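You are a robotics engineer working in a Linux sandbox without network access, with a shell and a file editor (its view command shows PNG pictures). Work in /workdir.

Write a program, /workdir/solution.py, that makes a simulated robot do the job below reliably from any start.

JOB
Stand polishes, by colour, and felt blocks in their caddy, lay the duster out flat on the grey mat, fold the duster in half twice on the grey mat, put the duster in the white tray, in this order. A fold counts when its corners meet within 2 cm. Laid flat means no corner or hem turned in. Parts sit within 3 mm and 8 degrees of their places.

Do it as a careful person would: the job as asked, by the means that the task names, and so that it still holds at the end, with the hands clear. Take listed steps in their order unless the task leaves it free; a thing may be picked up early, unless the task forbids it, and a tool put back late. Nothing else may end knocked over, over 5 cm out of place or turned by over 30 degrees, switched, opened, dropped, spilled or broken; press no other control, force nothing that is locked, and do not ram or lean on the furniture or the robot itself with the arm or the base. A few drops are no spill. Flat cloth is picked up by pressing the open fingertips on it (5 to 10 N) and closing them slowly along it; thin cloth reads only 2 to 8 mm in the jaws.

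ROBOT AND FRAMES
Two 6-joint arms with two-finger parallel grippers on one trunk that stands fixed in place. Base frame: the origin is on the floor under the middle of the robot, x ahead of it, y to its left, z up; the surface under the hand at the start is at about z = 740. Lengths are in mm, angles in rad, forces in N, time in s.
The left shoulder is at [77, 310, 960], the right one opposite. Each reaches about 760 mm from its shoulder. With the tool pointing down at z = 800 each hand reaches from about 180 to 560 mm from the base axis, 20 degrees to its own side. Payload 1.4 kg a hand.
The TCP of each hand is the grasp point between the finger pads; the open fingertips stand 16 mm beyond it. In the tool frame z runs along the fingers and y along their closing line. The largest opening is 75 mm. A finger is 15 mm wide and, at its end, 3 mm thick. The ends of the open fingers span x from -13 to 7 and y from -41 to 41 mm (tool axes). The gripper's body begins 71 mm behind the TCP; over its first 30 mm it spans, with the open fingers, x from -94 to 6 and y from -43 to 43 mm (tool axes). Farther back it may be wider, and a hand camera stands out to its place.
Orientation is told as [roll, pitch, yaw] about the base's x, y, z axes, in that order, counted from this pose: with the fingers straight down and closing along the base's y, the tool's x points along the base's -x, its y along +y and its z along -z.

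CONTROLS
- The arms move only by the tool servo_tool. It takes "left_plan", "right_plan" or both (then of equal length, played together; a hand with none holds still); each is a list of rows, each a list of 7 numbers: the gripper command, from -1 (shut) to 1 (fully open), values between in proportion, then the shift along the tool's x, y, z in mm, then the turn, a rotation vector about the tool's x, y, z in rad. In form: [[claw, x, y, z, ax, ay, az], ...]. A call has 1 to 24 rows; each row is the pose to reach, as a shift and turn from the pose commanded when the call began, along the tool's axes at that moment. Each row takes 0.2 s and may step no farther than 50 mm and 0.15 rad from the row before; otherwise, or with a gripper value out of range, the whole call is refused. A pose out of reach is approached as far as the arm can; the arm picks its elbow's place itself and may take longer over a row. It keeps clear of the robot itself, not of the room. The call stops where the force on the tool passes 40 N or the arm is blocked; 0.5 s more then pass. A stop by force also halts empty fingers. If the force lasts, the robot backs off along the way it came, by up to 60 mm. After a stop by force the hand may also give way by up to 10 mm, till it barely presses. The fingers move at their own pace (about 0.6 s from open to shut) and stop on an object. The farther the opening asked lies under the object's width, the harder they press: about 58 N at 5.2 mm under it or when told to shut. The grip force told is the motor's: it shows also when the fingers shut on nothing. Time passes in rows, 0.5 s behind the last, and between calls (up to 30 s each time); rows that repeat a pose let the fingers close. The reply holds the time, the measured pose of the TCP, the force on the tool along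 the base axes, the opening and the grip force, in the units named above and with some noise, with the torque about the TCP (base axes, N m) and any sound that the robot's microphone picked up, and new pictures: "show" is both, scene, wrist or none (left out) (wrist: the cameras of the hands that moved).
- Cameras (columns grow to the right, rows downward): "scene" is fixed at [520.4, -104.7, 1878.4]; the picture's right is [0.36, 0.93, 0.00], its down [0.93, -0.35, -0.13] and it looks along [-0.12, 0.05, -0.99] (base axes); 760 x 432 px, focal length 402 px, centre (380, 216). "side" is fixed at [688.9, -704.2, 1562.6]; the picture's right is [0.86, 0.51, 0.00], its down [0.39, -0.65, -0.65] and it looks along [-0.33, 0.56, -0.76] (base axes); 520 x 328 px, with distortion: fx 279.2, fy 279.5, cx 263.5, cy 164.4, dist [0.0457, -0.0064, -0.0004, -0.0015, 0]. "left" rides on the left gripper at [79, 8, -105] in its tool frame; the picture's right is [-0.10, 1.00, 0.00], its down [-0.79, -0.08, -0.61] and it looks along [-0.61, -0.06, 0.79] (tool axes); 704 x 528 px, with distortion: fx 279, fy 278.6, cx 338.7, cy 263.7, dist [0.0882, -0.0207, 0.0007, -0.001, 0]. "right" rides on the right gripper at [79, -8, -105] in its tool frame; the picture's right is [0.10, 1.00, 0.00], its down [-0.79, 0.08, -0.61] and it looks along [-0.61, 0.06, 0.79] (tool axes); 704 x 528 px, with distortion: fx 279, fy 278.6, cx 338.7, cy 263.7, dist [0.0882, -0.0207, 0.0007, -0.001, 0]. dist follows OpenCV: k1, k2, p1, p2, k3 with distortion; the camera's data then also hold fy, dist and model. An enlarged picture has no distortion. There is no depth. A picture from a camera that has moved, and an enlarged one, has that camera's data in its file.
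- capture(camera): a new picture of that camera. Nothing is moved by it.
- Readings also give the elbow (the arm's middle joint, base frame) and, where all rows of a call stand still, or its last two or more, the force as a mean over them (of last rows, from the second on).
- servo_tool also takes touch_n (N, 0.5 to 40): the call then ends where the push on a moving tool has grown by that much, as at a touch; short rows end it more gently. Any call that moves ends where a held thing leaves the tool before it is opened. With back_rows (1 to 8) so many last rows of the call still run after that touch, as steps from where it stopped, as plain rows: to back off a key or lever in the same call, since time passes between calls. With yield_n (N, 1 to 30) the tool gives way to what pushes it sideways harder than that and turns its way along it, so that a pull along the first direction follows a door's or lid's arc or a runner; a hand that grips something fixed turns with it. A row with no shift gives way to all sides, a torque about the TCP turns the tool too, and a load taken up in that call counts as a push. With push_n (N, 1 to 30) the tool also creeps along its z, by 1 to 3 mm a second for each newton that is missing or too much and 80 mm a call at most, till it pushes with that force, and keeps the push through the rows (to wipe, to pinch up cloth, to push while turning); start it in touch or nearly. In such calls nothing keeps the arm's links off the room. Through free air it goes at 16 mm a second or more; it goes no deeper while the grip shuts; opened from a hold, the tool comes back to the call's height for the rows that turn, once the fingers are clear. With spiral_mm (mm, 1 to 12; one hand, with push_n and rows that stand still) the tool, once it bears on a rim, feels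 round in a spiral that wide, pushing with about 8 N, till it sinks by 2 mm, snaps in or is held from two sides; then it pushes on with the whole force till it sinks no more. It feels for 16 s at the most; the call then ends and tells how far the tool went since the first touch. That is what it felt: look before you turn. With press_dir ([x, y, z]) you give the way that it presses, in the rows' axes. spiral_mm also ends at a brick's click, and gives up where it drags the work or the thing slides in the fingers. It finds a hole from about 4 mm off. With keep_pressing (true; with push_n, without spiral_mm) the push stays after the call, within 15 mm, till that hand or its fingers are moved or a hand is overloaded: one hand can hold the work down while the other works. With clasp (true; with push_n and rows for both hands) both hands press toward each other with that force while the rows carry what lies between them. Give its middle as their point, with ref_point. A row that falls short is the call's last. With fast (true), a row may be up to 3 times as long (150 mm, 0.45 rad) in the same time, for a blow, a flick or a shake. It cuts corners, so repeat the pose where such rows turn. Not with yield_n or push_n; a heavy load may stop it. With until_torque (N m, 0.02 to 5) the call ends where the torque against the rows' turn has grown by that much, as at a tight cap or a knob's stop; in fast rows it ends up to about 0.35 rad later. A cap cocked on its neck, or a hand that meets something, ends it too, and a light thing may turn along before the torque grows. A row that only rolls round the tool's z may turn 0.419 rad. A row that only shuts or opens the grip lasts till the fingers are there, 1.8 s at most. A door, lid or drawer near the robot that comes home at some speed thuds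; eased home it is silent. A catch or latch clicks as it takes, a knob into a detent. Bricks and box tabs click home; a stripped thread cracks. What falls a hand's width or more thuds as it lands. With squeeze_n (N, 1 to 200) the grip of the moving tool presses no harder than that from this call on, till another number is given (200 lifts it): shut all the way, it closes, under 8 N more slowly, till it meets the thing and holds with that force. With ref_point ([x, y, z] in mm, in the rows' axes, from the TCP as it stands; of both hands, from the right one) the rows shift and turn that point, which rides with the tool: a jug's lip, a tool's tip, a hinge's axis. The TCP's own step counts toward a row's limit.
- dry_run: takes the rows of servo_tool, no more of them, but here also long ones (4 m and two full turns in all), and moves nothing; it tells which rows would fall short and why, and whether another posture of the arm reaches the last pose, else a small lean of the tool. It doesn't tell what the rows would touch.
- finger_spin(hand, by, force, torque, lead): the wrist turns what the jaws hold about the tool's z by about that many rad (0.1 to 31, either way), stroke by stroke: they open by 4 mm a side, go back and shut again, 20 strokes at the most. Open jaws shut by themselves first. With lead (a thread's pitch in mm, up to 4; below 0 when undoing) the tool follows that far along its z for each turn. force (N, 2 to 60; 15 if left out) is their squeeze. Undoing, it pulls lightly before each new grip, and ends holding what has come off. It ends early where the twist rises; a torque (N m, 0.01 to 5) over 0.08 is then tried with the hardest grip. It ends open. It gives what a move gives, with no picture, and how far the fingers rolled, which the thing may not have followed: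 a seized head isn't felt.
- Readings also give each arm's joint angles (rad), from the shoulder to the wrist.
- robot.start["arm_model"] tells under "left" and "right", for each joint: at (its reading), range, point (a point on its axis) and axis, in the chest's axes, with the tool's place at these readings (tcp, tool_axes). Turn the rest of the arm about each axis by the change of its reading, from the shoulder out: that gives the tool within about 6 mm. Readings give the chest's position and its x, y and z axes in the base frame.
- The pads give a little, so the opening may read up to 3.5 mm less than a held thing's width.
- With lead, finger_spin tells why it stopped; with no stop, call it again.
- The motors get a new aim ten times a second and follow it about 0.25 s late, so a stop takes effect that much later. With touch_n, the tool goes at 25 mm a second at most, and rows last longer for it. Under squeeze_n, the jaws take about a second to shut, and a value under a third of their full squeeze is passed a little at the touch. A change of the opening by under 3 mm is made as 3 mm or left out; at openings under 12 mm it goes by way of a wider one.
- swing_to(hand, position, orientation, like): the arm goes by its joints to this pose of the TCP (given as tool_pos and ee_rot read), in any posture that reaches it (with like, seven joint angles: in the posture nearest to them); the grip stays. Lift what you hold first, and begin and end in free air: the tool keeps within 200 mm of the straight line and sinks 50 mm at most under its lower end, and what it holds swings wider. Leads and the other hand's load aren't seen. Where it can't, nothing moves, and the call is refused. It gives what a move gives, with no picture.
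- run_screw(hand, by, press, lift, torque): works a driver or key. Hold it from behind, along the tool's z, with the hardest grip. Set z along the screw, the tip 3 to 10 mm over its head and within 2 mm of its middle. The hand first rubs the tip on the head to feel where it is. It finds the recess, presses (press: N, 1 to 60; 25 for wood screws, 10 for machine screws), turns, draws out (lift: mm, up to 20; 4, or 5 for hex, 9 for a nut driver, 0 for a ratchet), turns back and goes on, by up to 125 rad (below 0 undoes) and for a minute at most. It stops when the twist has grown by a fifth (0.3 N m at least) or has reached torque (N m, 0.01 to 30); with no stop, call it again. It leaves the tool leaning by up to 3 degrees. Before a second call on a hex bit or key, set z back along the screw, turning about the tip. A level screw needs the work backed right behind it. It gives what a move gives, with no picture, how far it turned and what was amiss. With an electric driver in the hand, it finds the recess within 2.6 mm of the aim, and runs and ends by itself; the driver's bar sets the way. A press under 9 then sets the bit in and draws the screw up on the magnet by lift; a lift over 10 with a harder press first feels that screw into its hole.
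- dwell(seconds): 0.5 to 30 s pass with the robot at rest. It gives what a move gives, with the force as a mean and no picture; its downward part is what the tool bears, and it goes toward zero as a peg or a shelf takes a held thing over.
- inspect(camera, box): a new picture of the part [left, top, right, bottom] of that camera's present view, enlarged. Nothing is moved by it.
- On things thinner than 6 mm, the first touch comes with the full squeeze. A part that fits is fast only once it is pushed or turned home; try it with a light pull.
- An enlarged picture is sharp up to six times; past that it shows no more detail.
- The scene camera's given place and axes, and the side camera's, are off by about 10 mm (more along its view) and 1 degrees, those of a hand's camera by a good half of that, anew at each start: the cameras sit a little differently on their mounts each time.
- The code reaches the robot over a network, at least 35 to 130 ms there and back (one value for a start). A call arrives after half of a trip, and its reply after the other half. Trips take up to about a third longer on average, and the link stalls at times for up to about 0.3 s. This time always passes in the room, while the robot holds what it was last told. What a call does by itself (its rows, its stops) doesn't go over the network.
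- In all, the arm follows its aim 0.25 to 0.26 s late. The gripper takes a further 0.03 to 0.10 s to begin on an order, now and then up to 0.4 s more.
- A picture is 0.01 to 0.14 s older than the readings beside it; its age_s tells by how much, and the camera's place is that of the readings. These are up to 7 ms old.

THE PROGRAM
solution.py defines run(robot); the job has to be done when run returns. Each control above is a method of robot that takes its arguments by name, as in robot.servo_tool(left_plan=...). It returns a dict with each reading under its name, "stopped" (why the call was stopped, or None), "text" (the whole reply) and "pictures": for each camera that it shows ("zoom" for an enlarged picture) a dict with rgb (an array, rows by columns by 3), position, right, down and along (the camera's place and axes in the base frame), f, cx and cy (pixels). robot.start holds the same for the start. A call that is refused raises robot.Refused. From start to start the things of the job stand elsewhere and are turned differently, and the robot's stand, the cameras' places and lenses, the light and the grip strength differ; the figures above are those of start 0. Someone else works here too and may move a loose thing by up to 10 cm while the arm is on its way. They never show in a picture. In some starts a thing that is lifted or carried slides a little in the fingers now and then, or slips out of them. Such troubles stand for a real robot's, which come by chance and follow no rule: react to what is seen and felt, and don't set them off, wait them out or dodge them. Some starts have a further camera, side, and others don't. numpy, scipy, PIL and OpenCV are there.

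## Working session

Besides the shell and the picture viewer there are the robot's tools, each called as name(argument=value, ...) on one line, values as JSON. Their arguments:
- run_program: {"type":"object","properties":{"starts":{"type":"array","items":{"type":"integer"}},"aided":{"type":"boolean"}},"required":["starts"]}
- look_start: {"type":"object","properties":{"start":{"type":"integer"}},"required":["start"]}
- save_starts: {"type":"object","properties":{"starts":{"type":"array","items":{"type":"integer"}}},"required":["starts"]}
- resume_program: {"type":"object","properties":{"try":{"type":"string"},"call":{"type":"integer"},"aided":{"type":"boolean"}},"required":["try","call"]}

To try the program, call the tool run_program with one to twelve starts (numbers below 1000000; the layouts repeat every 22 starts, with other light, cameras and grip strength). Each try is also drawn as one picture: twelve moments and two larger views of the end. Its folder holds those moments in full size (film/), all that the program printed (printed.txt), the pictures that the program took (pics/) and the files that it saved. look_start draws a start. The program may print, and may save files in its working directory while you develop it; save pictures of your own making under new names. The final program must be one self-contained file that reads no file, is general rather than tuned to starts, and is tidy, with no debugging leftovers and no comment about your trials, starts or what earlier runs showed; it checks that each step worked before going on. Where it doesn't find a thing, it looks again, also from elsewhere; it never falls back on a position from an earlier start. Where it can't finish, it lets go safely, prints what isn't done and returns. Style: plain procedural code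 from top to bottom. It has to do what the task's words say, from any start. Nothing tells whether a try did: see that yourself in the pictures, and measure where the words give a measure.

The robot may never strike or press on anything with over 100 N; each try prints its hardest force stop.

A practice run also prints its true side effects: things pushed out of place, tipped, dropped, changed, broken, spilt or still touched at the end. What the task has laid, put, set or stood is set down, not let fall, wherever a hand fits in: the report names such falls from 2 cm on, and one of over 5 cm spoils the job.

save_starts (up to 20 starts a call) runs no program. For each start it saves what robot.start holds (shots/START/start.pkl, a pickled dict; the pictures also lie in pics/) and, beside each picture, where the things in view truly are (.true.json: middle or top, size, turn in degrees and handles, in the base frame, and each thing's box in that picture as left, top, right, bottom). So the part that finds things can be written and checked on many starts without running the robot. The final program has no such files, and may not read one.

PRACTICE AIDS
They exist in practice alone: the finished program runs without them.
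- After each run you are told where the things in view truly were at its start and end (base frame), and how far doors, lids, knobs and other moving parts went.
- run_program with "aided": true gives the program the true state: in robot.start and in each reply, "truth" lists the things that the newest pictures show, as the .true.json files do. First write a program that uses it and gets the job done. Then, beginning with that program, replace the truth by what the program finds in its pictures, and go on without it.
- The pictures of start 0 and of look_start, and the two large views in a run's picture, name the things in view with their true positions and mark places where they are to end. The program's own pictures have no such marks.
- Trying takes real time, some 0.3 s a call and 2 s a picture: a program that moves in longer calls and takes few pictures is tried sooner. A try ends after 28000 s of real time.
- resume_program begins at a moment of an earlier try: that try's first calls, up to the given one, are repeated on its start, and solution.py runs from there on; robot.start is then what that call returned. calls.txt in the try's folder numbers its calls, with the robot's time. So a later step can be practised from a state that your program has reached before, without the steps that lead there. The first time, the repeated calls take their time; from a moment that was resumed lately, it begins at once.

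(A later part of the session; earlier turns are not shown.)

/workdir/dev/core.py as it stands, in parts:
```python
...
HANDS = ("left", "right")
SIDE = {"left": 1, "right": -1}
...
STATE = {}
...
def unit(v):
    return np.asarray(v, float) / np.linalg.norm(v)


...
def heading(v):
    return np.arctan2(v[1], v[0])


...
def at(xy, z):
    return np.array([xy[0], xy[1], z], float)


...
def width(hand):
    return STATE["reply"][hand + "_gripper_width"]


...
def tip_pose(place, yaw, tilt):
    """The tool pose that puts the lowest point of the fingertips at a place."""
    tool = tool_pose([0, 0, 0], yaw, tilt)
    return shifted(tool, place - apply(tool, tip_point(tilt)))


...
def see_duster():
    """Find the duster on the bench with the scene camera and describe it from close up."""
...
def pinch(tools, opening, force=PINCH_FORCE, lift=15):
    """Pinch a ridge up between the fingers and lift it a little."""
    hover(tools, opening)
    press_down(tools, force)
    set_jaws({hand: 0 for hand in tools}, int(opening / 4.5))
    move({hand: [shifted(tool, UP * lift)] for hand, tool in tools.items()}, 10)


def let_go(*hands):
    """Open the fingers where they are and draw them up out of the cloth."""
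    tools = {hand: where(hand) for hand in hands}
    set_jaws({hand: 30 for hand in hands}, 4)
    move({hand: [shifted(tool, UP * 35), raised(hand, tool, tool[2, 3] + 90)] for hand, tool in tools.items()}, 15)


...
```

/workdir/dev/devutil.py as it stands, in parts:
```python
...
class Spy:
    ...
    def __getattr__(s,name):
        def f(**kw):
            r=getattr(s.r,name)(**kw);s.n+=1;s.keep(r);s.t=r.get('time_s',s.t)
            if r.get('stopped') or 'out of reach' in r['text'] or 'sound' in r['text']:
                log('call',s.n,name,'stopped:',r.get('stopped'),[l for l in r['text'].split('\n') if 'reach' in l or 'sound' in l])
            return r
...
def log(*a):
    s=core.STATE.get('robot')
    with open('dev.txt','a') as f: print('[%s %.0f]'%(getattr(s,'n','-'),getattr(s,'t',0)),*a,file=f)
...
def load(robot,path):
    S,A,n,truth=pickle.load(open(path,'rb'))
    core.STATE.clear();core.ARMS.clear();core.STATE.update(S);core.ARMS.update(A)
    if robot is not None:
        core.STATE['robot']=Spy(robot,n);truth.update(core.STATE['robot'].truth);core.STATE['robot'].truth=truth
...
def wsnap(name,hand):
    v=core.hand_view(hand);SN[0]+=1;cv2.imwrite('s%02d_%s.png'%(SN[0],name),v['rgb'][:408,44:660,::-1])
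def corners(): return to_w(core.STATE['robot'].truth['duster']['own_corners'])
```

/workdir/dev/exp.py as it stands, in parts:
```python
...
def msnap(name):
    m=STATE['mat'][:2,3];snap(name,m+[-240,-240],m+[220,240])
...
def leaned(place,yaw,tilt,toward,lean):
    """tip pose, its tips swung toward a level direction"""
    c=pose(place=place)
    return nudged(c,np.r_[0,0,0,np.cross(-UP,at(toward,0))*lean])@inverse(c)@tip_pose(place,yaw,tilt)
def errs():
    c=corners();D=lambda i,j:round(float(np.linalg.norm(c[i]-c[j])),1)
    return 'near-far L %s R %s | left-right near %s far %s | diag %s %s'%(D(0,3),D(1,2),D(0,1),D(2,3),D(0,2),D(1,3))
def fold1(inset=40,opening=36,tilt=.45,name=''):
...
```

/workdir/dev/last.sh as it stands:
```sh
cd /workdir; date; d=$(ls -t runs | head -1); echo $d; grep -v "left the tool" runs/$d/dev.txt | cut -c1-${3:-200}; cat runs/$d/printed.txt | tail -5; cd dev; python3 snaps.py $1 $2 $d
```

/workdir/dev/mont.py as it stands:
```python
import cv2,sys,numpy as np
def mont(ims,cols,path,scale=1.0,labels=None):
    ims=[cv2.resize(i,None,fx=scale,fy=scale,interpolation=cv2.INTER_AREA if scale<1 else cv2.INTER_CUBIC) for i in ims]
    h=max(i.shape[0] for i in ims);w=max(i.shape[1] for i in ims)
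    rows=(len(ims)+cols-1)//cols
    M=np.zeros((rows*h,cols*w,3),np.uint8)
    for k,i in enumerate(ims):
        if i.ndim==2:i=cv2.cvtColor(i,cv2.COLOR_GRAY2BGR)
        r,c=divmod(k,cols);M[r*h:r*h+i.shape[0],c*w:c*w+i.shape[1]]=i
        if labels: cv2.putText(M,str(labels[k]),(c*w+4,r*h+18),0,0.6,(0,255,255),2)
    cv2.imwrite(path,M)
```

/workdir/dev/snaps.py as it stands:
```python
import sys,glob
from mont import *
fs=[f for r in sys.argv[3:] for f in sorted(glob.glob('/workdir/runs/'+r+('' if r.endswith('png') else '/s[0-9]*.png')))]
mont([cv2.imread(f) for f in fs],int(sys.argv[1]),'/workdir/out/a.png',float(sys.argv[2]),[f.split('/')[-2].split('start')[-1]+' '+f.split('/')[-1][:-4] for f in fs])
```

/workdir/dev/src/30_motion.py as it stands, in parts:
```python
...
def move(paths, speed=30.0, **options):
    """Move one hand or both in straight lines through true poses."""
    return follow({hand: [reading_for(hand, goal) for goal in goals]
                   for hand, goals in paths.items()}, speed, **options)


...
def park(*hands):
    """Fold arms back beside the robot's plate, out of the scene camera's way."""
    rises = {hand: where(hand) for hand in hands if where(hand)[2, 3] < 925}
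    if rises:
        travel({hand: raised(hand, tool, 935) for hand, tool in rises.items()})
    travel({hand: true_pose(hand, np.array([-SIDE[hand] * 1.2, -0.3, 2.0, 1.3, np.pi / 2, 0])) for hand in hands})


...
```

run_program(starts=[0,1,2,4,5,7,9,10,11,16,20,21], aided=true)

```text
start 0: the program ran to its end; ended at 339 s after 184 calls; force stops 0; side effects: none; picture: runs/017_start0/film.png
truly, at the start (base frame, mm): polish caddy middle [556.0, 348.0, 757.0], turned 83.0 degrees; coarse polish middle [439.0, 284.0, 786.0], turned -103.0 degrees; medium polish middle [328.0, 224.0, 786.0], turned -22.0 degrees; fine polish middle [454.0, 396.0, 786.0], turned 95.0 degrees; felt block middle [388.0, 392.0, 772.0], turned 153.0 degrees; felt block middle [422.0, 205.0, 772.0], turned 134.0 degrees; duster middle [405.0, -380.0, 750.0], its own corners [[315.0, -250.0, 741.0], [282.0, -456.0, 741.0], [477.0, -502.0, 741.0], [502.0, -267.0, 741.0]], 52% lying open; grey mat top [475.0, -30.0, 742.0], turned -90.0 degrees; white tray top [663.0, -394.0, 744.0], turned -77.0 degrees
truly, at the end (base frame, mm): polish caddy middle [556.0, 348.0, 757.0], turned 83.0 degrees; coarse polish middle [439.0, 284.0, 786.0], turned -103.0 degrees; medium polish middle [328.0, 224.0, 786.0], turned -22.0 degrees; fine polish middle [454.0, 396.0, 786.0], turned 95.0 degrees; felt block middle [388.0, 392.0, 772.0], turned 153.0 degrees; felt block middle [422.0, 205.0, 772.0], turned 134.0 degrees; duster middle [438.0, 36.0, 746.0], its own corners [[376.0, 88.0, 743.0], [269.0, -50.0, 741.0], [539.0, -141.0, 743.0], [597.0, 143.0, 743.0]], 79% lying open; grey mat top [475.0, -30.0, 742.0], turned -90.0 degrees; white tray top [663.0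, -394.0, 744.0], turned -77.0 degrees

start 1: the program ran to its end; ended at 269 s after 142 calls; force stops 0; side effects: none; picture: runs/017_start1/film.png
truly, at the start (base frame, mm): polish caddy middle [568.0, 323.0, 757.0], turned -109.0 degrees; coarse polish middle [425.0, 316.0, 786.0], turned 13.0 degrees; medium polish middle [385.0, 208.0, 786.0], turned 0.0 degrees; fine polish middle [366.0, 272.0, 786.0], turned -140.0 degrees; felt block middle [437.0, 439.0, 772.0], turned -112.0 degrees; felt block middle [294.0, 265.0, 772.0], turned 75.0 degrees; duster middle [391.0, -354.0, 740.0], its own corners [[244.0, -189.0, 735.0], [239.0, -490.0, 716.0], [530.0, -512.0, 741.0], [546.0, -211.0, 745.0]], 100% lying open; grey mat top [475.0, -30.0, 742.0], turned -90.0 degrees; white tray top [661.0, -379.0, 744.0], turned -86.0 degrees; tray middle [661.0, -379.0, 752.0], turned -86.0 degrees
truly, at the end (base frame, mm): polish caddy middle [568.0, 323.0, 757.0], turned -109.0 degrees; coarse polish middle [425.0, 316.0, 786.0], turned 13.0 degrees; medium polish middle [385.0, 208.0, 786.0], turned 0.0 degrees; fine polish middle [366.0, 272.0, 786.0], turned -140.0 degrees; felt block middle [437.0, 439.0, 772.0], turned -112.0 degrees; felt block middle [294.0, 265.0, 772.0], turned 75.0 degrees; duster middle [379.0, -22.0, 746.0], its own corners [[454.0, 129.0, 743.0], [426.0, -168.0, 743.0], [423.0, -176.0, 744.0], [456.0, 117.0, 745.0]], 49% lying open; grey mat top [475.0, -30.0, 742.0], turned -90.0 degrees; white tray top [661.0, -379.0, 744.0], turned -86.0 degrees

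start 2: the program ran to its end; ended at 263 s after 145 calls; force stops 0; side effects: none; picture: runs/017_start2/film.png
truly, at the start (base frame, mm): polish caddy middle [528.0, 469.0, 757.0], turned -79.0 degrees; coarse polish middle [329.0, 467.0, 786.0], turned -139.0 degrees; medium polish middle [348.0, 402.0, 786.0], turned 11.0 degrees; fine polish middle [424.0, 612.0, 786.0], turned 8.0 degrees; felt block middle [352.0, 632.0, 772.0], turned 163.0 degrees; felt block middle [259.0, 403.0, 772.0], turned 5.0 degrees; duster middle [345.0, -204.0, 741.0], its own corners [[193.0, -43.0, 736.0], [187.0, -345.0, 730.0], [488.0, -359.0, 741.0], [496.0, -57.0, 746.0]], 100% lying open; grey mat top [425.0, 120.0, 742.0], turned -90.0 degrees; white tray top [633.0, -188.0, 744.0], turned -73.0 degrees; tray middle [633.0, -188.0, 752.0], turned -73.0 degrees
truly, at the end (base frame, mm): polish caddy middle [528.0, 469.0, 757.0], turned -79.0 degrees; coarse polish middle [329.0, 467.0, 786.0], turned -139.0 degrees; medium polish middle [347.0, 402.0, 786.0], turned 11.0 degrees; fine polish middle [424.0, 612.0, 786.0], turned 8.0 degrees; felt block middle [352.0, 632.0, 772.0], turned 163.0 degrees; felt block middle [259.0, 403.0, 772.0], turned 5.0 degrees; duster middle [327.0, 135.0, 746.0], its own corners [[394.0, 292.0, 743.0], [377.0, -8.0, 743.0], [379.0, -21.0, 745.0], [406.0, 275.0, 745.0]], 50% lying open; grey mat top [425.0, 120.0, 742.0], turned -90.0 degrees; white tray top [633.0, -188.0, 744.0], turned -73.0 degrees

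start 4: the program ran to its end; ended at 269 s after 145 calls; force stops 0; side effects: none; picture: runs/017_start4/film.png
truly, at the start (base frame, mm): polish caddy middle [496.0, 389.0, 757.0], turned -81.0 degrees; coarse polish middle [300.0, 326.0, 786.0], turned 17.0 degrees; medium polish middle [386.0, 318.0, 786.0], turned -26.0 degrees; fine polish middle [346.0, 387.0, 786.0], turned 40.0 degrees; felt block middle [290.0, 466.0, 772.0], turned -96.0 degrees; felt block middle [268.0, 257.0, 772.0], turned 26.0 degrees; duster middle [347.0, -395.0, 741.0], its own corners [[200.0, -229.0, 741.0], [187.0, -530.0, 726.0], [485.0, -554.0, 741.0], [503.0, -253.0, 742.0]], 100% lying open; grey mat top [425.0, 20.0, 742.0], turned -90.0 degrees; white tray top [621.0, -333.0, 744.0], turned -93.0 degrees
truly, at the end (base frame, mm): polish caddy middle [496.0, 389.0, 757.0], turned -81.0 degrees; coarse polish middle [300.0, 326.0, 786.0], turned 17.0 degrees; medium polish middle [387.0, 327.0, 786.0], turned -29.0 degrees; fine polish middle [346.0, 387.0, 786.0], turned 40.0 degrees; felt block middle [290.0, 466.0, 772.0], turned -96.0 degrees; felt block middle [268.0, 257.0, 772.0], turned 26.0 degrees; duster middle [331.0, 39.0, 747.0], its own corners [[340.0, 178.0, 743.0], [389.0, -108.0, 744.0], [375.0, -112.0, 745.0], [401.0, 183.0, 743.0]], 46% lying open; grey mat top [425.0, 20.0, 742.0], turned -90.0 degrees; white tray top [621.0, -333.0, 744.0], turned -93.0 degrees

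start 5: the program ran to its end; ended at 275 s after 149 calls; force stops 0; side effects: none; picture: runs/017_start5/film.png
truly, at the start (base frame, mm): polish caddy middle [496.0, 501.0, 757.0], turned -97.0 degrees; coarse polish middle [398.0, 559.0, 786.0], turned 70.0 degrees; medium polish middle [373.0, 433.0, 786.0], turned 101.0 degrees; fine polish middle [336.0, 500.0, 786.0], turned -142.0 degrees; felt block middle [281.0, 608.0, 772.0], turned -58.0 degrees; felt block middle [265.0, 412.0, 772.0], turned -84.0 degrees; duster middle [357.0, -162.0, 741.0], its own corners [[203.0, -3.0, 741.0], [199.0, -304.0, 741.0], [503.0, -314.0, 741.0], [506.0, -14.0, 744.0]], 100% lying open; grey mat top [425.0, 170.0, 742.0], turned -90.0 degrees; white tray top [615.0, -155.0, 744.0], turned -88.0 degrees; tray middle [615.0, -155.0, 752.0], turned -88.0 degrees
truly, at the end (base frame, mm): polish caddy middle [496.0, 501.0, 757.0], turned -97.0 degrees; coarse polish middle [398.0, 559.0, 786.0], turned 70.0 degrees; medium polish middle [373.0, 435.0, 786.0], turned 100.0 degrees; fine polish middle [336.0, 500.0, 786.0], turned -142.0 degrees; felt block middle [281.0, 608.0, 772.0], turned -58.0 degrees; felt block middle [265.0, 412.0, 772.0], turned -84.0 degrees; duster middle [329.0, 170.0, 746.0], its own corners [[374.0, 334.0, 746.0], [388.0, 36.0, 743.0], [391.0, 24.0, 747.0], [390.0, 318.0, 744.0]], 50% lying open; grey mat top [425.0, 170.0, 742.0], turned -90.0 degrees; white tray top [615.0, -155.0, 744.0], turned -88.0 degrees

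start 7: the program ran to its end; ended at 294 s after 157 calls; force stops 0; side effects: none; picture: runs/017_start7/film.png
truly, at the start (base frame, mm): polish caddy middle [581.0, 479.0, 757.0], turned -109.0 degrees; coarse polish middle [408.0, 454.0, 786.0], turned 50.0 degrees; medium polish middle [449.0, 345.0, 786.0], turned 28.0 degrees; fine polish middle [425.0, 568.0, 786.0], turned 168.0 degrees; felt block middle [321.0, 576.0, 772.0], turned 9.0 degrees; felt block middle [315.0, 399.0, 772.0], turned 22.0 degrees; duster middle [399.0, -238.0, 742.0], its own corners [[263.0, -64.0, 743.0], [237.0, -363.0, 718.0], [529.0, -403.0, 741.0], [562.0, -117.0, 741.0]], 100% lying open; grey mat top [475.0, 120.0, 742.0], turned -90.0 degrees; white tray top [671.0, -224.0, 744.0], turned -64.0 degrees
truly, at the end (base frame, mm): polish caddy middle [581.0, 479.0, 757.0], turned -109.0 degrees; coarse polish middle [408.0, 454.0, 786.0], turned 50.0 degrees; medium polish middle [449.0, 345.0, 786.0], turned 28.0 degrees; fine polish middle [425.0, 568.0, 786.0], turned 168.0 degrees; felt block middle [321.0, 576.0, 772.0], turned 9.0 degrees; felt block middle [315.0, 399.0, 772.0], turned 22.0 degrees; duster middle [381.0, 133.0, 746.0], its own corners [[442.0, 288.0, 743.0], [431.0, -9.0, 743.0], [440.0, -21.0, 743.0], [461.0, 275.0, 743.0]], 52% lying open; grey mat top [475.0, 120.0, 742.0], turned -90.0 degrees; white tray top [671.0, -224.0, 744.0], turned -64.0 degrees

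start 9: the program ran to its end; ended at 299 s after 156 calls; force stops 0; side effects: none; picture: runs/017_start9/film.png
truly, at the start (base frame, mm): polish caddy middle [543.0, 451.0, 757.0], turned -108.0 degrees; coarse polish middle [373.0, 373.0, 786.0], turned -140.0 degrees; medium polish middle [405.0, 307.0, 786.0], turned -84.0 degrees; fine polish middle [308.0, 565.0, 786.0], turned -32.0 degrees; felt block middle [340.0, 494.0, 772.0], turned 58.0 degrees; felt block middle [278.0, 361.0, 772.0], turned 131.0 degrees; duster middle [349.0, -351.0, 741.0], its own corners [[188.0, -199.0, 735.0], [197.0, -501.0, 741.0], [501.0, -496.0, 741.0], [491.0, -195.0, 742.0]], 100% lying open; grey mat top [425.0, 70.0, 742.0], turned -90.0 degrees; white tray top [657.0, -248.0, 744.0], turned -89.0 degrees
truly, at the end (base frame, mm): polish caddy middle [543.0, 451.0, 757.0], turned -108.0 degrees; coarse polish middle [373.0, 373.0, 786.0], turned -140.0 degrees; medium polish middle [405.0, 307.0, 786.0], turned -84.0 degrees; fine polish middle [308.0, 565.0, 786.0], turned -32.0 degrees; felt block middle [340.0, 494.0, 772.0], turned 58.0 degrees; felt block middle [278.0, 361.0, 772.0], turned 131.0 degrees; duster middle [327.0, 66.0, 748.0], its own corners [[315.0, 189.0, 743.0], [389.0, -76.0, 744.0], [370.0, -84.0, 744.0], [399.0, 211.0, 743.0]], 46% lying open; grey mat top [425.0, 70.0, 742.0], turned -90.0 degrees; white tray top [657.0, -248.0, 744.0], turned -89.0 degrees

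start 10: the program ran to its end; ended at 322 s after 176 calls; force stops 0; side effects: none; picture: runs/017_start10/film.png
truly, at the start (base frame, mm): polish caddy middle [523.0, 510.0, 757.0], turned 108.0 degrees; coarse polish middle [406.0, 521.0, 786.0], turned -124.0 degrees; medium polish middle [302.0, 413.0, 786.0], turned 31.0 degrees; fine polish middle [270.0, 577.0, 786.0], turned -176.0 degrees; felt block middle [363.0, 642.0, 772.0], turned 42.0 degrees; felt block middle [380.0, 422.0, 772.0], turned -103.0 degrees; duster middle [345.0, -246.0, 741.0], its own corners [[189.0, -90.0, 735.0], [191.0, -389.0, 735.0], [493.0, -395.0, 741.0], [492.0, -95.0, 742.0]], 100% lying open; grey mat top [425.0, 170.0, 742.0], turned -90.0 degrees; white tray top [604.0, -192.0, 744.0], turned -94.0 degrees; tray middle [604.0, -192.0, 752.0], turned -94.0 degrees
truly, at the end (base frame, mm): polish caddy middle [523.0, 510.0, 757.0], turned 108.0 degrees; coarse polish middle [406.0, 521.0, 786.0], turned -124.0 degrees; medium polish middle [302.0, 413.0, 786.0], turned 31.0 degrees; fine polish middle [270.0, 577.0, 786.0], turned -176.0 degrees; felt block middle [363.0, 642.0, 772.0], turned 42.0 degrees; felt block middle [380.0, 422.0, 772.0], turned -103.0 degrees; duster middle [336.0, 185.0, 746.0], its own corners [[396.0, 343.0, 743.0], [392.0, 48.0, 743.0], [383.0, 28.0, 746.0], [424.0, 322.0, 743.0]], 52% lying open; grey mat top [425.0, 170.0, 742.0], turned -90.0 degrees; white tray top [604.0, -192.0, 744.0], turned -94.0 degrees

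start 11: the program ran to its end; ended at 309 s after 159 calls; force stops 0; side effects: none; picture: runs/017_start11/film.png
truly, at the start (base frame, mm): polish caddy middle [552.0, 415.0, 757.0], turned 69.0 degrees; coarse polish middle [384.0, 261.0, 786.0], turned 53.0 degrees; medium polish middle [501.0, 232.0, 786.0], turned 94.0 degrees; fine polish middle [396.0, 328.0, 786.0], turned -80.0 degrees; felt block middle [312.0, 366.0, 772.0], turned 100.0 degrees; felt block middle [329.0, 229.0, 772.0], turned 177.0 degrees; duster middle [390.0, -365.0, 740.0], its own corners [[238.0, -207.0, 728.0], [237.0, -509.0, 727.0], [537.0, -516.0, 741.0], [538.0, -214.0, 744.0]], 100% lying open; grey mat top [475.0, -30.0, 742.0], turned -90.0 degrees; white tray top [663.0, -352.0, 744.0], turned -90.0 degrees
truly, at the end (base frame, mm): polish caddy middle [552.0, 415.0, 757.0], turned 69.0 degrees; coarse polish middle [384.0, 261.0, 786.0], turned 53.0 degrees; medium polish middle [501.0, 232.0, 786.0], turned 94.0 degrees; fine polish middle [396.0, 328.0, 786.0], turned -80.0 degrees; felt block middle [312.0, 366.0, 772.0], turned 100.0 degrees; felt block middle [329.0, 229.0, 772.0], turned 177.0 degrees; duster middle [385.0, -15.0, 746.0], its own corners [[465.0, 129.0, 743.0], [430.0, -165.0, 743.0], [431.0, -169.0, 746.0], [464.0, 125.0, 746.0]], 48% lying open; grey mat top [475.0, -30.0, 742.0], turned -90.0 degrees; white tray top [663.0, -352.0, 744.0], turned -90.0 degrees

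start 16: the program ran to its end; ended at 278 s after 155 calls; force stops 0; side effects: none; picture: runs/017_start16/film.png
truly, at the start (base frame, mm): polish caddy middle [532.0, 384.0, 757.0], turned -87.0 degrees; coarse polish middle [416.0, 338.0, 786.0], turned 100.0 degrees; medium polish middle [412.0, 267.0, 786.0], turned 71.0 degrees; fine polish middle [465.0, 550.0, 786.0], turned 46.0 degrees; felt block middle [344.0, 400.0, 772.0], turned -5.0 degrees; felt block middle [249.0, 352.0, 772.0], turned 44.0 degrees; duster middle [346.0, -309.0, 741.0], its own corners [[185.0, -161.0, 726.0], [198.0, -463.0, 741.0], [502.0, -451.0, 741.0], [484.0, -150.0, 746.0]], 100% lying open; grey mat top [425.0, 20.0, 742.0], turned -90.0 degrees; white tray top [610.0, -291.0, 744.0], turned -83.0 degrees
truly, at the end (base frame, mm): polish caddy middle [532.0, 384.0, 757.0], turned -87.0 degrees; coarse polish middle [416.0, 338.0, 786.0], turned 100.0 degrees; medium polish middle [412.0, 267.0, 786.0], turned 71.0 degrees; fine polish middle [465.0, 550.0, 786.0], turned 46.0 degrees; felt block middle [344.0, 400.0, 772.0], turned -5.0 degrees; felt block middle [249.0, 352.0, 772.0], turned 44.0 degrees; duster middle [328.0, 24.0, 745.0], its own corners [[408.0, 173.0, 743.0], [383.0, -126.0, 744.0], [386.0, -128.0, 746.0], [397.0, 172.0, 745.0]], 50% lying open; grey mat top [425.0, 20.0, 742.0], turned -90.0 degrees; white tray top [610.0, -291.0, 744.0], turned -83.0 degrees

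start 20: the program ran to its end; ended at 310 s after 184 calls; force stops 0; side effects: none; picture: runs/017_start20/film.png
truly, at the start (base frame, mm): polish caddy middle [510.0, 441.0, 757.0], turned 81.0 degrees; coarse polish middle [333.0, 326.0, 786.0], turned -57.0 degrees; medium polish middle [416.0, 314.0, 786.0], turned -75.0 degrees; fine polish middle [377.0, 472.0, 786.0], turned -98.0 degrees; felt block middle [301.0, 494.0, 772.0], turned 177.0 degrees; felt block middle [365.0, 392.0, 772.0], turned -94.0 degrees; duster middle [405.0, -280.0, 750.0], its own corners [[315.0, -150.0, 741.0], [282.0, -356.0, 741.0], [477.0, -402.0, 741.0], [502.0, -167.0, 741.0]], 52% lying open; grey mat top [475.0, 70.0, 742.0], turned -90.0 degrees; white tray top [665.0, -265.0, 744.0], turned -79.0 degrees
truly, at the end (base frame, mm): polish caddy middle [510.0, 441.0, 757.0], turned 81.0 degrees; coarse polish middle [333.0, 326.0, 786.0], turned -57.0 degrees; medium polish middle [415.0, 374.0, 786.0], turned -68.0 degrees; fine polish middle [377.0, 472.0, 786.0], turned -98.0 degrees; felt block middle [301.0, 494.0, 772.0], turned 177.0 degrees; felt block middle [365.0, 392.0, 772.0], turned -94.0 degrees; duster middle [461.0, 62.0, 743.0], its own corners [[302.0, 205.0, 743.0], [314.0, -92.0, 743.0], [616.0, -76.0, 743.0], [598.0, 221.0, 743.0]], 100% lying open; grey mat top [475.0, 70.0, 742.0], turned -90.0 degrees; white tray top [665.0, -265.0, 744.0], turned -79.0 degrees

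start 21: the program ran to its end; ended at 298 s after 140 calls; force stops 0; side effects: none; picture: runs/017_start21/film.png
truly, at the start (base frame, mm): polish caddy middle [594.0, 418.0, 757.0], turned -104.0 degrees; coarse polish middle [464.0, 419.0, 786.0], turned 169.0 degrees; medium polish middle [420.0, 329.0, 786.0], turned 76.0 degrees; fine polish middle [451.0, 487.0, 786.0], turned 2.0 degrees; felt block middle [331.0, 392.0, 772.0], turned 52.0 degrees; felt block middle [325.0, 323.0, 772.0], turned 74.0 degrees; duster middle [389.0, -311.0, 741.0], its own corners [[238.0, -152.0, 730.0], [238.0, -452.0, 721.0], [534.0, -463.0, 741.0], [536.0, -165.0, 753.0]], 100% lying open; grey mat top [475.0, 70.0, 742.0], turned -90.0 degrees; white tray top [662.0, -274.0, 744.0], turned -72.0 degrees; tray middle [662.0, -274.0, 752.0], turned -72.0 degrees
truly, at the end (base frame, mm): polish caddy middle [594.0, 418.0, 757.0], turned -104.0 degrees; coarse polish middle [464.0, 419.0, 786.0], turned 169.0 degrees; medium polish middle [420.0, 329.0, 786.0], turned 76.0 degrees; fine polish middle [451.0, 487.0, 786.0], turned 2.0 degrees; felt block middle [331.0, 392.0, 772.0], turned 52.0 degrees; felt block middle [325.0, 323.0, 772.0], turned 74.0 degrees; duster middle [371.0, 84.0, 748.0], its own corners [[416.0, 243.0, 743.0], [421.0, -56.0, 743.0], [423.0, -67.0, 745.0], [450.0, 227.0, 744.0]], 48% lying open; grey mat top [475.0, 70.0, 742.0], turned -90.0 degrees; white tray top [662.0, -274.0, 744.0], turned -72.0 degrees
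```

```bash
cd /workdir; for s in 0 1 2 4 5 7 9 10 11 16 20 21; do echo "== $s: lay iterations $(grep -c ' lay corners' runs/017_start$s/dev.txt)"; grep -E "near-far|dpinch|out of reach" runs/017_start$s/dev.txt | cut -c1-90 | sed 's/| left.*//'; done; cd dev; python3 - <<'E'
import glob,cv2
from mont import *
fs=sorted(glob.glob('/workdir/runs/017_start0/s*lay.png'))+sorted(glob.glob('/workdir/runs/017_start20/s*lay.png'))
fs+=[sorted(glob.glob('/workdir/runs/017_start%d/s*lay.png'%s))[0] for s in (1,2,4,5,7,9,10,11,16,21)]+[glob.glob('/workdir/runs/017_start%d/s*fold1.png'%s)[0] for s in (1,2,4,5,7,9,10,11,16,21)]
mont([cv2.imread(f) for f in fs],9,'/workdir/out/a.png',.55,[f.split('/')[-2].split('start')[-1]+' '+f.split('/')[-1][:-4] for f in fs])
E
```

```text
== 0: lay iterations 8
== 1: lay iterations 2
[111 208] near-far L 9.2 R 4.7 
[122 228] dpinch left 60 7 0.45 [3.6, 3.6, 3.6]
[137 260] dpinch right 60 7 0.65 [3.9, 3.9, 3.9]
== 2: lay iterations 2
[111 193] near-far L 23.9 R 12.1 
[124 221] dpinch left 60 10 0.45 [7.5, 3.6, 3.6]
[140 254] dpinch right 60 10 0.65 [8.2, 8.1, 8.1]
== 4: lay iterations 2
[112 203] near-far L 49.0 R 9.3 
[126 230] dpinch left 50 5 0.45 [3.8, 3.8, 3.8]
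[140 260] dpinch right 50 5 0.65 [2.0, 2.0, 2.0]
== 5: lay iterations 2
[115 202] near-far L 32.8 R 7.1 
[128 230] dpinch left 75 7 0.45 [4.3, 4.1, 4.1]
[144 265] dpinch right 75 7 0.65 [3.4, 3.4, 3.4]
== 7: lay iterations 3
[125 230] near-far L 16.5 R 17.5 
[137 249] dpinch left 50 10 0.45 [2.5, 2.5, 2.5]
[152 284] dpinch right 50 10 0.65 [5.0, 5.0, 5.0]
== 9: lay iterations 3
[123 224] near-far L 89.6 R 12.2 
[135 255] dpinch left 40 10 0.45 [1.9, 1.9, 1.9]
[151 290] dpinch right 40 10 0.65 [2.3, 2.3, 2.3]
== 10: lay iterations 4
[141 258] near-far L 22.0 R 16.3 
[154 280] dpinch left 50 7 0.45 [2.5, 2.5, 2.5]
[171 312] dpinch right 50 7 0.65 [2.5, 2.2, 2.2]
== 11: lay iterations 3
[126 232] near-far L 7.3 R 5.5 
[139 264] dpinch left 60 5 0.45 [3.6, 3.6, 3.6]
[154 299] dpinch right 60 5 0.65 [8.2, 8.2, 8.2]
== 16: lay iterations 3
[124 222] near-far L 11.7 R 3.7 
[135 240] dpinch left 30 7 0.45 [2.0, 2.0, 2.0]
[150 268] dpinch right 30 7 0.65 [3.1, 2.7, 2.7]
== 20: lay iterations 8
== 21: lay iterations 2
[110 222] near-far L 40.0 R 15.7 
[121 255] dpinch left 75 10 0.45 [5.5, 5.3, 5.3]
[135 288] dpinch right 75 10 0.65 [3.4, 3.4, 3.4]
```

View /workdir/out/a.png

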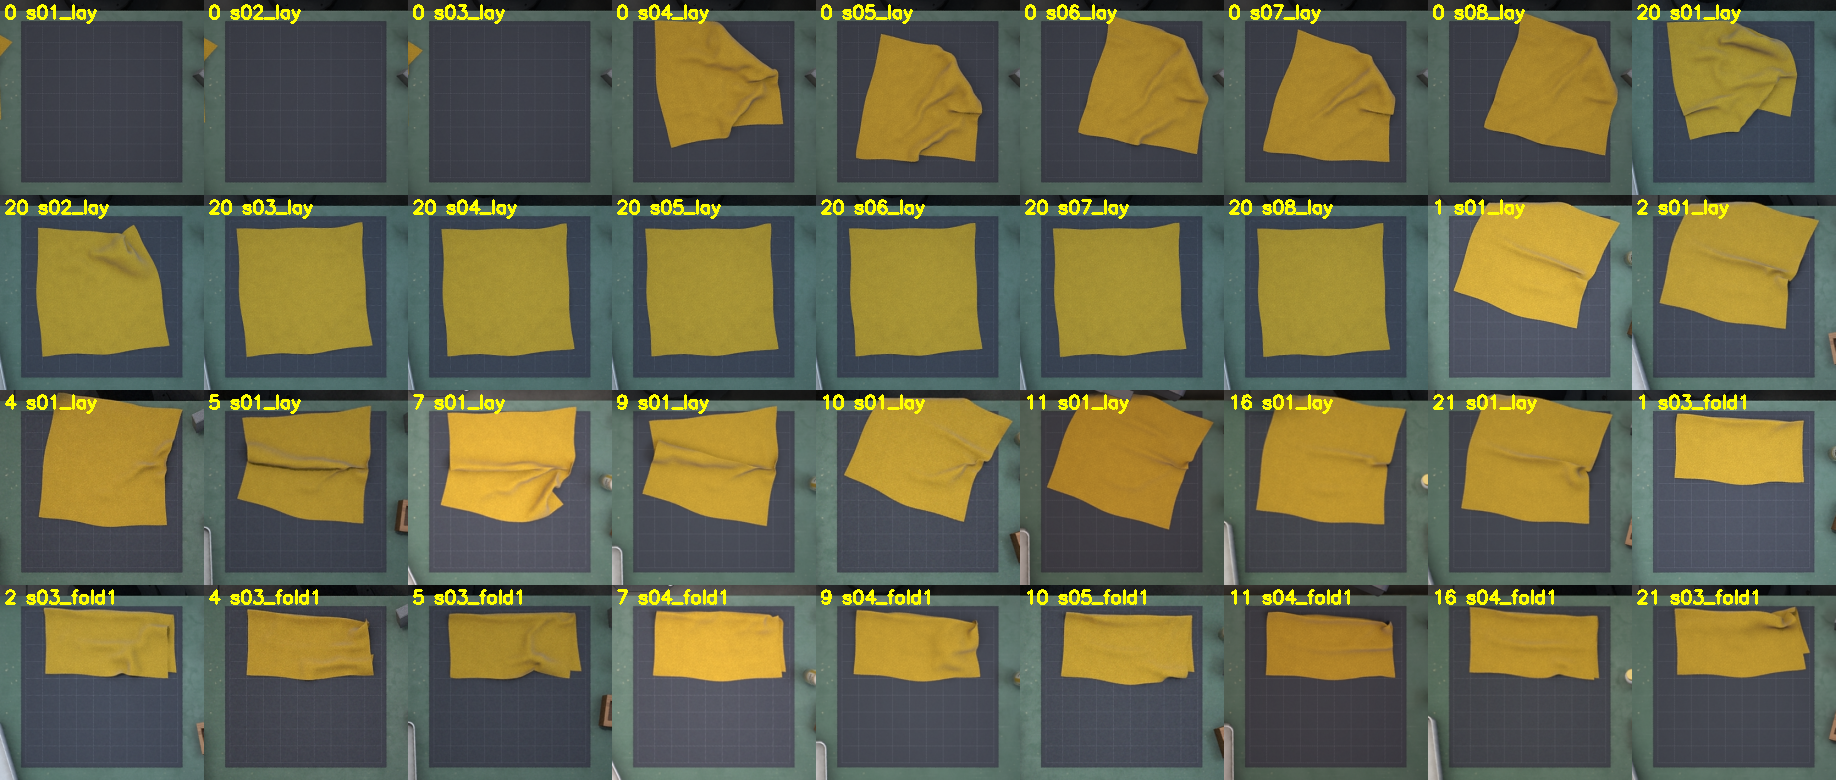

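```bash
cd /workdir; for s in 2 4 5 9 21 10 1; do echo "== $s"; sed -n '/saved laid/,/saved fold1/p' runs/017_start$s/dev.txt | grep -v " kp " | grep -E "left|corners" | grep -v near-far | sed 's/lag.*//; s/stopped:/ /' | cut -c1-100; done; grep " c " runs/017_start20/dev.txt | tail -2;  grep " c " runs/017_start0/dev.txt | head -3; for s in 2 4 5 9 21 10 1; do grep " c " runs/017_start$s/dev.txt | tail -1; done
```

```text
== 2
[101 168] left tip [423.5 252.7 746.8] w 36.0 F [ 0.5 -0.3  6.5] 
[102 172] left tip [424.  252.8 746.8] w 2.0 F [0.  0.4 6.8] 
[103 174] left tip [423.7 250.2 758.9] w 2.0 F [ 0.7  0.4 -1. ] 
[104 177] left tip [431.4 249.8 913.6] w 2.0 F [-4.   0.1 -1.4] 
[105 181] left tip [289.3 260.4 755.2] w 2.0 F [-0.1  0.7  1. ] 
[111 193] fold1 corners [[-33, 176, 1], [-41, -126, 1], [-30, -131, 2], [-20, 156, 2]] 760.0 0.54
== 4
[102 178] left tip [403.7 123.6 746.9] w 36.0 F [-1.8 -0.5  8.2] 
[103 182] left tip [401.9 122.9 747. ] w 1.7 F [-0.8  0.7  7.2] 
[104 184] left tip [401.1 123.1 757.2] w 1.7 F [ 0.4  0.4 -0.9] 
[105 187] left tip [411.3 121.1 914.7] w 1.7 F [ 0.2  0.4 -0.7] 
[106 191] left tip [268.6 130.7 755.3] w 1.7 F [ 2.4 -0.4 -2.7] 
[112 203] fold1 corners [[-76, 160, 1], [-36, -137, 1], [-27, -138, 3], [-27, 160, 1]] 771.0 0.49
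== 5
[105 172] left tip [415.4 275.3 746.6] w 36.0 F [-1.3 -0.9  6.4] 
[106 176] left tip [418.1 274.8 746.9] w 2.0 F [0.9 0.1 8. ] 
[107 178] left tip [414.5 272.7 757.5] w 2.0 F [-0.3 -0.7 -1.6] 
[108 181] left tip [424.3 271.9 914. ] w 2.0 F [-0.4  0.3 -1.5] 
[109 185] left tip [279.4 283.8 756.9] w 2.0 F [ 0.4 -0.4  1.9] 
[115 202] fold1 corners [[-37, 168, 1], [-27, -135, 1], [-22, -140, 2], [-20, 140, 1]] 764.0 0.52
== 9
[113 194] left tip [417.3 194.  746.7] w 35.9 F [1.1 0.3 7.2] 
[114 198] left tip [418.3 193.8 746.5] w 1.7 F [-0.4 -0.2  7.3] 
[115 200] left tip [415.9 192.4 758.7] w 1.9 F [ 1.8  0.2 -1.1] 
[116 203] left tip [424.3 191.5 913.4] w 1.9 F [ 3.6 -1.1  1.2] 
[117 207] left tip [282.3 203.  755.3] w 1.9 F [0.9 0.  2.6] 
[123 224] fold1 corners [[-110, 121, 1], [-42, -149, 1], [-30, -151, 2], [-24, 146, 1]] 768.0 0.5
== 21
[100 177] left tip [452.4 163.9 746.9] w 36.0 F [ 1.  -0.8  8.6] 
[101 196] left tip [453.4 164.1 747. ] w 2.2 F [-0.2  0.4  8.2] 
[102 198] left tip [450.5 161.7 755.7] w 2.2 F [-2.   1.3 -1.2] 
[103 200] left tip [460.5 162.2 913. ] w 2.2 F [ 5.7 -0.8  0.8] 
[104 205] left tip [320.9 168.1 757. ] w 2.2 F [-0.1  0.1  1.6] 
[110 222] fold1 corners [[-80, 179, 1], [-40, -122, 1], [-28, -132, 2], [-41, 170, 2]] 772.0 0.51
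== 10
[131 220] left tip [389.1 270.9 746.9] w 36.1 F [-0.8 -0.7  5.4] 
[132 233] left tip [389.1 271.  746.6] w 2.0 F [ 0.8 -0.2  6.4] 
[133 235] left tip [391.6 268.5 762.2] w 2.0 F [-0.1  0.4 -0.3] 
[134 238] left tip [401.6 265.2 918. ] w 2.0 F [ 1.2  1.3 -2.4] 
[135 242] left tip [256.6 277.9 760.7] w 2.0 F [-0.8 -1.2  1.4] 
[141 258] fold1 corners [[-35, 170, 1], [-35, -131, 1], [-24, -143, 2], [-35, 148, 1]] 764.0 0.54
== 1
[102 180] left tip [459.7  79.8 746.5] w 36.0 F [-4.4  2.   7.3] 
[103 188] left tip [459.7  78.5 746.8] w 2.1 F [-1.8  0.7  7.3] 
[104 189] left tip [459.2  78.  756.8] w 2.1 F [ 2.2 -0.7 -2. ] 
[105 192] left tip [468.   76.2 913.3] w 2.1 F [ 0.   0.1 -0.5] 
[106 196] left tip [326.4  84.9 757.3] w 2.1 F [1.3 0.8 3.2] 
[111 208] fold1 corners [[-22, 165, 1], [-36, -137, 1], [-33, -140, 3], [-22, 156, 3]] 762.0 0.52
[159 268] c [[-160, -161], [141, -144], [122, 151], [-173, 135]] L [296. 301. 296. 295.] D [421. 420.] A 0.964 dent [ 7.  7.  7. 10.]
[173 291] c [[-158, -161], [141, -146], [124, 150], [-172, 134]] L [295. 299. 296. 296.] D [420. 420.] A 0.963 dent [ 6.  7.  6. 10.]
[61 102] c [[-191, -428], [3, -471], [26, -239], [-160, -223]] L [207. 199. 233. 187.] D [288. 297.] A 0.474 dent [18. 30. 24. 56.]
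[74 126] c [[-192, -428], [1, -473], [41, -239], [-141, -213]] L [221. 198. 237. 184.] D [300. 296.] A 0.500 dent [18. 30. 27. 49.]
[89 154] c [[-193, -428], [1, -473], [48, -239], [-132, -210]] L [226. 199. 239. 182.] D [306. 295.] A 0.511 dent [18. 30. 28. 53.]
[91 154] c [[-180, -125], [122, -150], [140, 146], [-157, 174]] L [300. 303. 297. 298.] D [419. 428.] A 0.981 dent [8. 8. 8. 9.]
[93 165] c [[-179, -126], [123, -149], [139, 147], [-156, 170]] L [297. 303. 296. 296.] D [419. 424.] A 0.973 dent [ 7.  9.  8. 10.]
[95 159] c [[-176, -139], [123, -161], [141, 135], [-155, 161]] L [301. 300. 297. 297.] D [419. 425.] A 0.979 dent [7. 9. 7. 9.]
[105 182] c [[-180, -141], [120, -165], [140, 131], [-155, 158]] L [300. 301. 297. 296.] D [420. 424.] A 0.979 dent [7. 9. 7. 7.]
[91 164] c [[-178, -130], [124, -149], [137, 148], [-160, 169]] L [300. 303. 297. 298.] D [420. 426.] A 0.981 dent [8. 8. 7. 8.]
[122 206] c [[-177, -130], [124, -150], [138, 148], [-155, 166]] L [297. 302. 298. 294.] D [420. 422.] A 0.971 dent [ 7.  8.  8. 10.]
[94 168] c [[-179, -128], [122, -151], [140, 143], [-157, 172]] L [301. 302. 295. 298.] D [419. 427.] A 0.981 dent [8. 8. 7. 9.]
```

```bash
cd /workdir; grep saved runs/017_start{2,9}/dev.txt; cat >> dev/exp.py <<'E'
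def ctext():
    m=STATE['mat'][:2,3];STATE['robot'].capture(camera='scene')
    return str((corners()-[m[0],m[1],742]).round().astype(int).tolist())
def fold1b(path,inset=40,opening=36,tilt=.45,name='',spread=0):
    m=STATE['mat'][:2,3]
    d=see_duster();c=d['corners']
    a=(c[0]+c[1])/2;b=(c[2]+c[3])/2;u=unit(b-a);n=np.array([u[1],-u[0]])
    G={'left':(b-u*inset,heading(-u),tilt),'right':(a+u*inset,heading(u),tilt)}
    pinch({h:tip_pose(at(g[0],743),g[1],g[2]) for h,g in G.items()},opening)
    log('widths',[width(h) for h in HANDS])
    def go(L,speed): move({h:[leaned(tip_pose(at(G[h][0]+n*x+u*SIDE[h]*spread,z),G[h][1],tilt),at(G[h][0]+n*x,z),n,lean) for x,z,lean in L] for h in HANDS},speed)
    for L,sp in path:
        go(L,sp)
        if name: log(L[-1],ctext());wsnap('f','left')
    let_go(*HANDS)
    park(*HANDS);msnap('fold1');log(errs())
E
cat > solution.py <<'E'
import sys,os; sys.path.insert(0,'/workdir/dev')
from exp import *
def run(robot):
    load(robot,'/workdir/runs/017_start9/laid.pkl')
    fold1b([([(0,770,0)],10),([(0,820,.1)],20),([(5,870,.2)],20),([(10,915,.35)],20),([(-5,890,.35)],15),([(-50,830,.4)],15),([(-115,770,.4),(-135,752,.4)],15)],name='x')
E
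```

```text
runs/017_start2/dev.txt:[60 96] saved cal
runs/017_start2/dev.txt:[92 154] saved laid
runs/017_start2/dev.txt:[111 193] saved fold1
runs/017_start9/dev.txt:[59 96] saved cal
runs/017_start9/dev.txt:[106 182] saved laid
runs/017_start9/dev.txt:[123 224] saved fold1
```

resume_program(try="017_start9", call=106, aided=true)

```text
start 9: the program crashed; ended at 211 s after 10 calls; force stops 0; side effects: pk cloth is still touched; picture: runs/018_start9/film.png
truly, at the start (base frame, mm): polish caddy middle [543.0, 451.0, 757.0], turned -108.0 degrees; coarse polish middle [373.0, 373.0, 786.0], turned -140.0 degrees; medium polish middle [405.0, 307.0, 786.0], turned -84.0 degrees; fine polish middle [308.0, 565.0, 786.0], turned -32.0 degrees; felt block middle [340.0, 494.0, 772.0], turned 58.0 degrees; felt block middle [278.0, 361.0, 772.0], turned 131.0 degrees; duster middle [349.0, -351.0, 741.0], its own corners [[188.0, -199.0, 735.0], [197.0, -501.0, 741.0], [501.0, -496.0, 741.0], [491.0, -195.0, 742.0]], 100% lying open; grey mat top [425.0, 70.0, 742.0], turned -90.0 degrees; white tray top [657.0, -248.0, 744.0], turned -89.0 degrees
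truly, at the end (base frame, mm): polish caddy middle [543.0, 451.0, 757.0], turned -108.0 degrees; coarse polish middle [373.0, 373.0, 786.0], turned -140.0 degrees; medium polish middle [405.0, 307.0, 786.0], turned -84.0 degrees; fine polish middle [308.0, 565.0, 786.0], turned -32.0 degrees; felt block middle [340.0, 494.0, 772.0], turned 58.0 degrees; felt block middle [278.0, 361.0, 772.0], turned 131.0 degrees; duster middle [406.0, 63.0, 746.0], its own corners [[280.0, 227.0, 743.0], [261.0, -74.0, 743.0], [527.0, -94.0, 743.0], [539.0, 207.0, 744.0]], 89% lying open; grey mat top [425.0, 70.0, 742.0], turned -90.0 degrees; white tray top [657.0, -248.0, 744.0], turned -89.0 degrees; tray middle [657.0, -248.0, 752.0], turned -89.0 degrees; small enamel tin middle [720.0, 480.0, 776.0], turned -65.0 degrees
Traceback (most recent call last):
  File "solution.py", line 5, in run
    fold1b([([(0,770,0)],10),([(0,820,.1)],20),([(5,870,.2)],20),([(10,915,.35)],20),([(-5,890,.35)],15),([(-50,830,.4)],15),([(-115,770,.4),(-135,752,.4)],15)],name='x')
    ~~~~~~^^^^^^^^^^^^^^^^^^^^^^^^^^^^^^^^^^^^^^^^^^^^^^^^^^^^^^^^^^^^^^^^^^^^^^^^^^^^^^^^^^^^^^^^^^^^^^^^^^^^^^^^^^^^^^^^^^^^^^^^^^^^^^^^^^^^^^^^^^^^^^^^^^^^^^^^^^^^^^^^
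  File "/workdir/dev/exp.py", line 195, in fold1b
    go(L,sp)
    ~~^^^^^^
  File "/workdir/dev/exp.py", line 193, in go
    def go(L,speed): move({h:[leaned(tip_pose(at(G[h][0]+n*x+u*SIDE[h]*spread,z),G[h][1],tilt),at(G[h][0]+n*x,z),n,lean) for x,z,lean in L] for h in HANDS},speed)
                              ~~~~~~^^^^^^^^^^^^^^^^^^^^^^^^^^^^^^^^^^^^^^^^^^^^^^^^^^^^^^^^^^^^^^^^^^^^^^^^^^^^^^^^^^^^
TypeError: leaned() missing 1 required positional argument: 'lean'
```

```bash
cd /workdir; bash dev/last.sh 4 0.7 | grep -v " kp "
```

```text
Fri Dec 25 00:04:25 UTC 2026
018_start9
[116 211] widths [1.9, 1.9]
    ~~^^^^^^
  File "/workdir/dev/exp.py", line 193, in go
    def go(L,speed): move({h:[leaned(tip_pose(at(G[h][0]+n*x+u*SIDE[h]*spread,z),G[h][1],tilt),at(G[h][0]+n*x,z),n,lean) for x,z,lean in L] for h in HANDS},speed)
                              ~~~~~~^^^^^^^^^^^^^^^^^^^^^^^^^^^^^^^^^^^^^^^^^^^^^^^^^^^^^^^^^^^^^^^^^^^^^^^^^^^^^^^^^^^^
TypeError: leaned() missing 1 required positional argument: 'lean'Traceback (most recent call last):
  File "/workdir/dev/snaps.py", line 4, in <module>
    mont([cv2.imread(f) for f in fs],int(sys.argv[1]),'/workdir/out/a.png',float(sys.argv[2]),[f.split('/')[-2].split('start')[-1]+' '+f.split('/')[-1][:-4] for f in fs])
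    ~~~~^^^^^^^^^^^^^^^^^^^^^^^^^^^^^^^^^^^^^^^^^^^^^^^^^^^^^^^^^^^^^^^^^^^^^^^^^^^^^^^^^^^^^^^^^^^^^^^^^^^^^^^^^^^^^^^^^^^^^^^^^^^^^^^^^^^^^^^^^^^^^^^^^^^^^^^^^^^^^^^^^^
  File "/workdir/dev/mont.py", line 4, in mont
    h=max(i.shape[0] for i in ims);w=max(i.shape[1] for i in ims)
ValueError: max() iterable argument is empty
```

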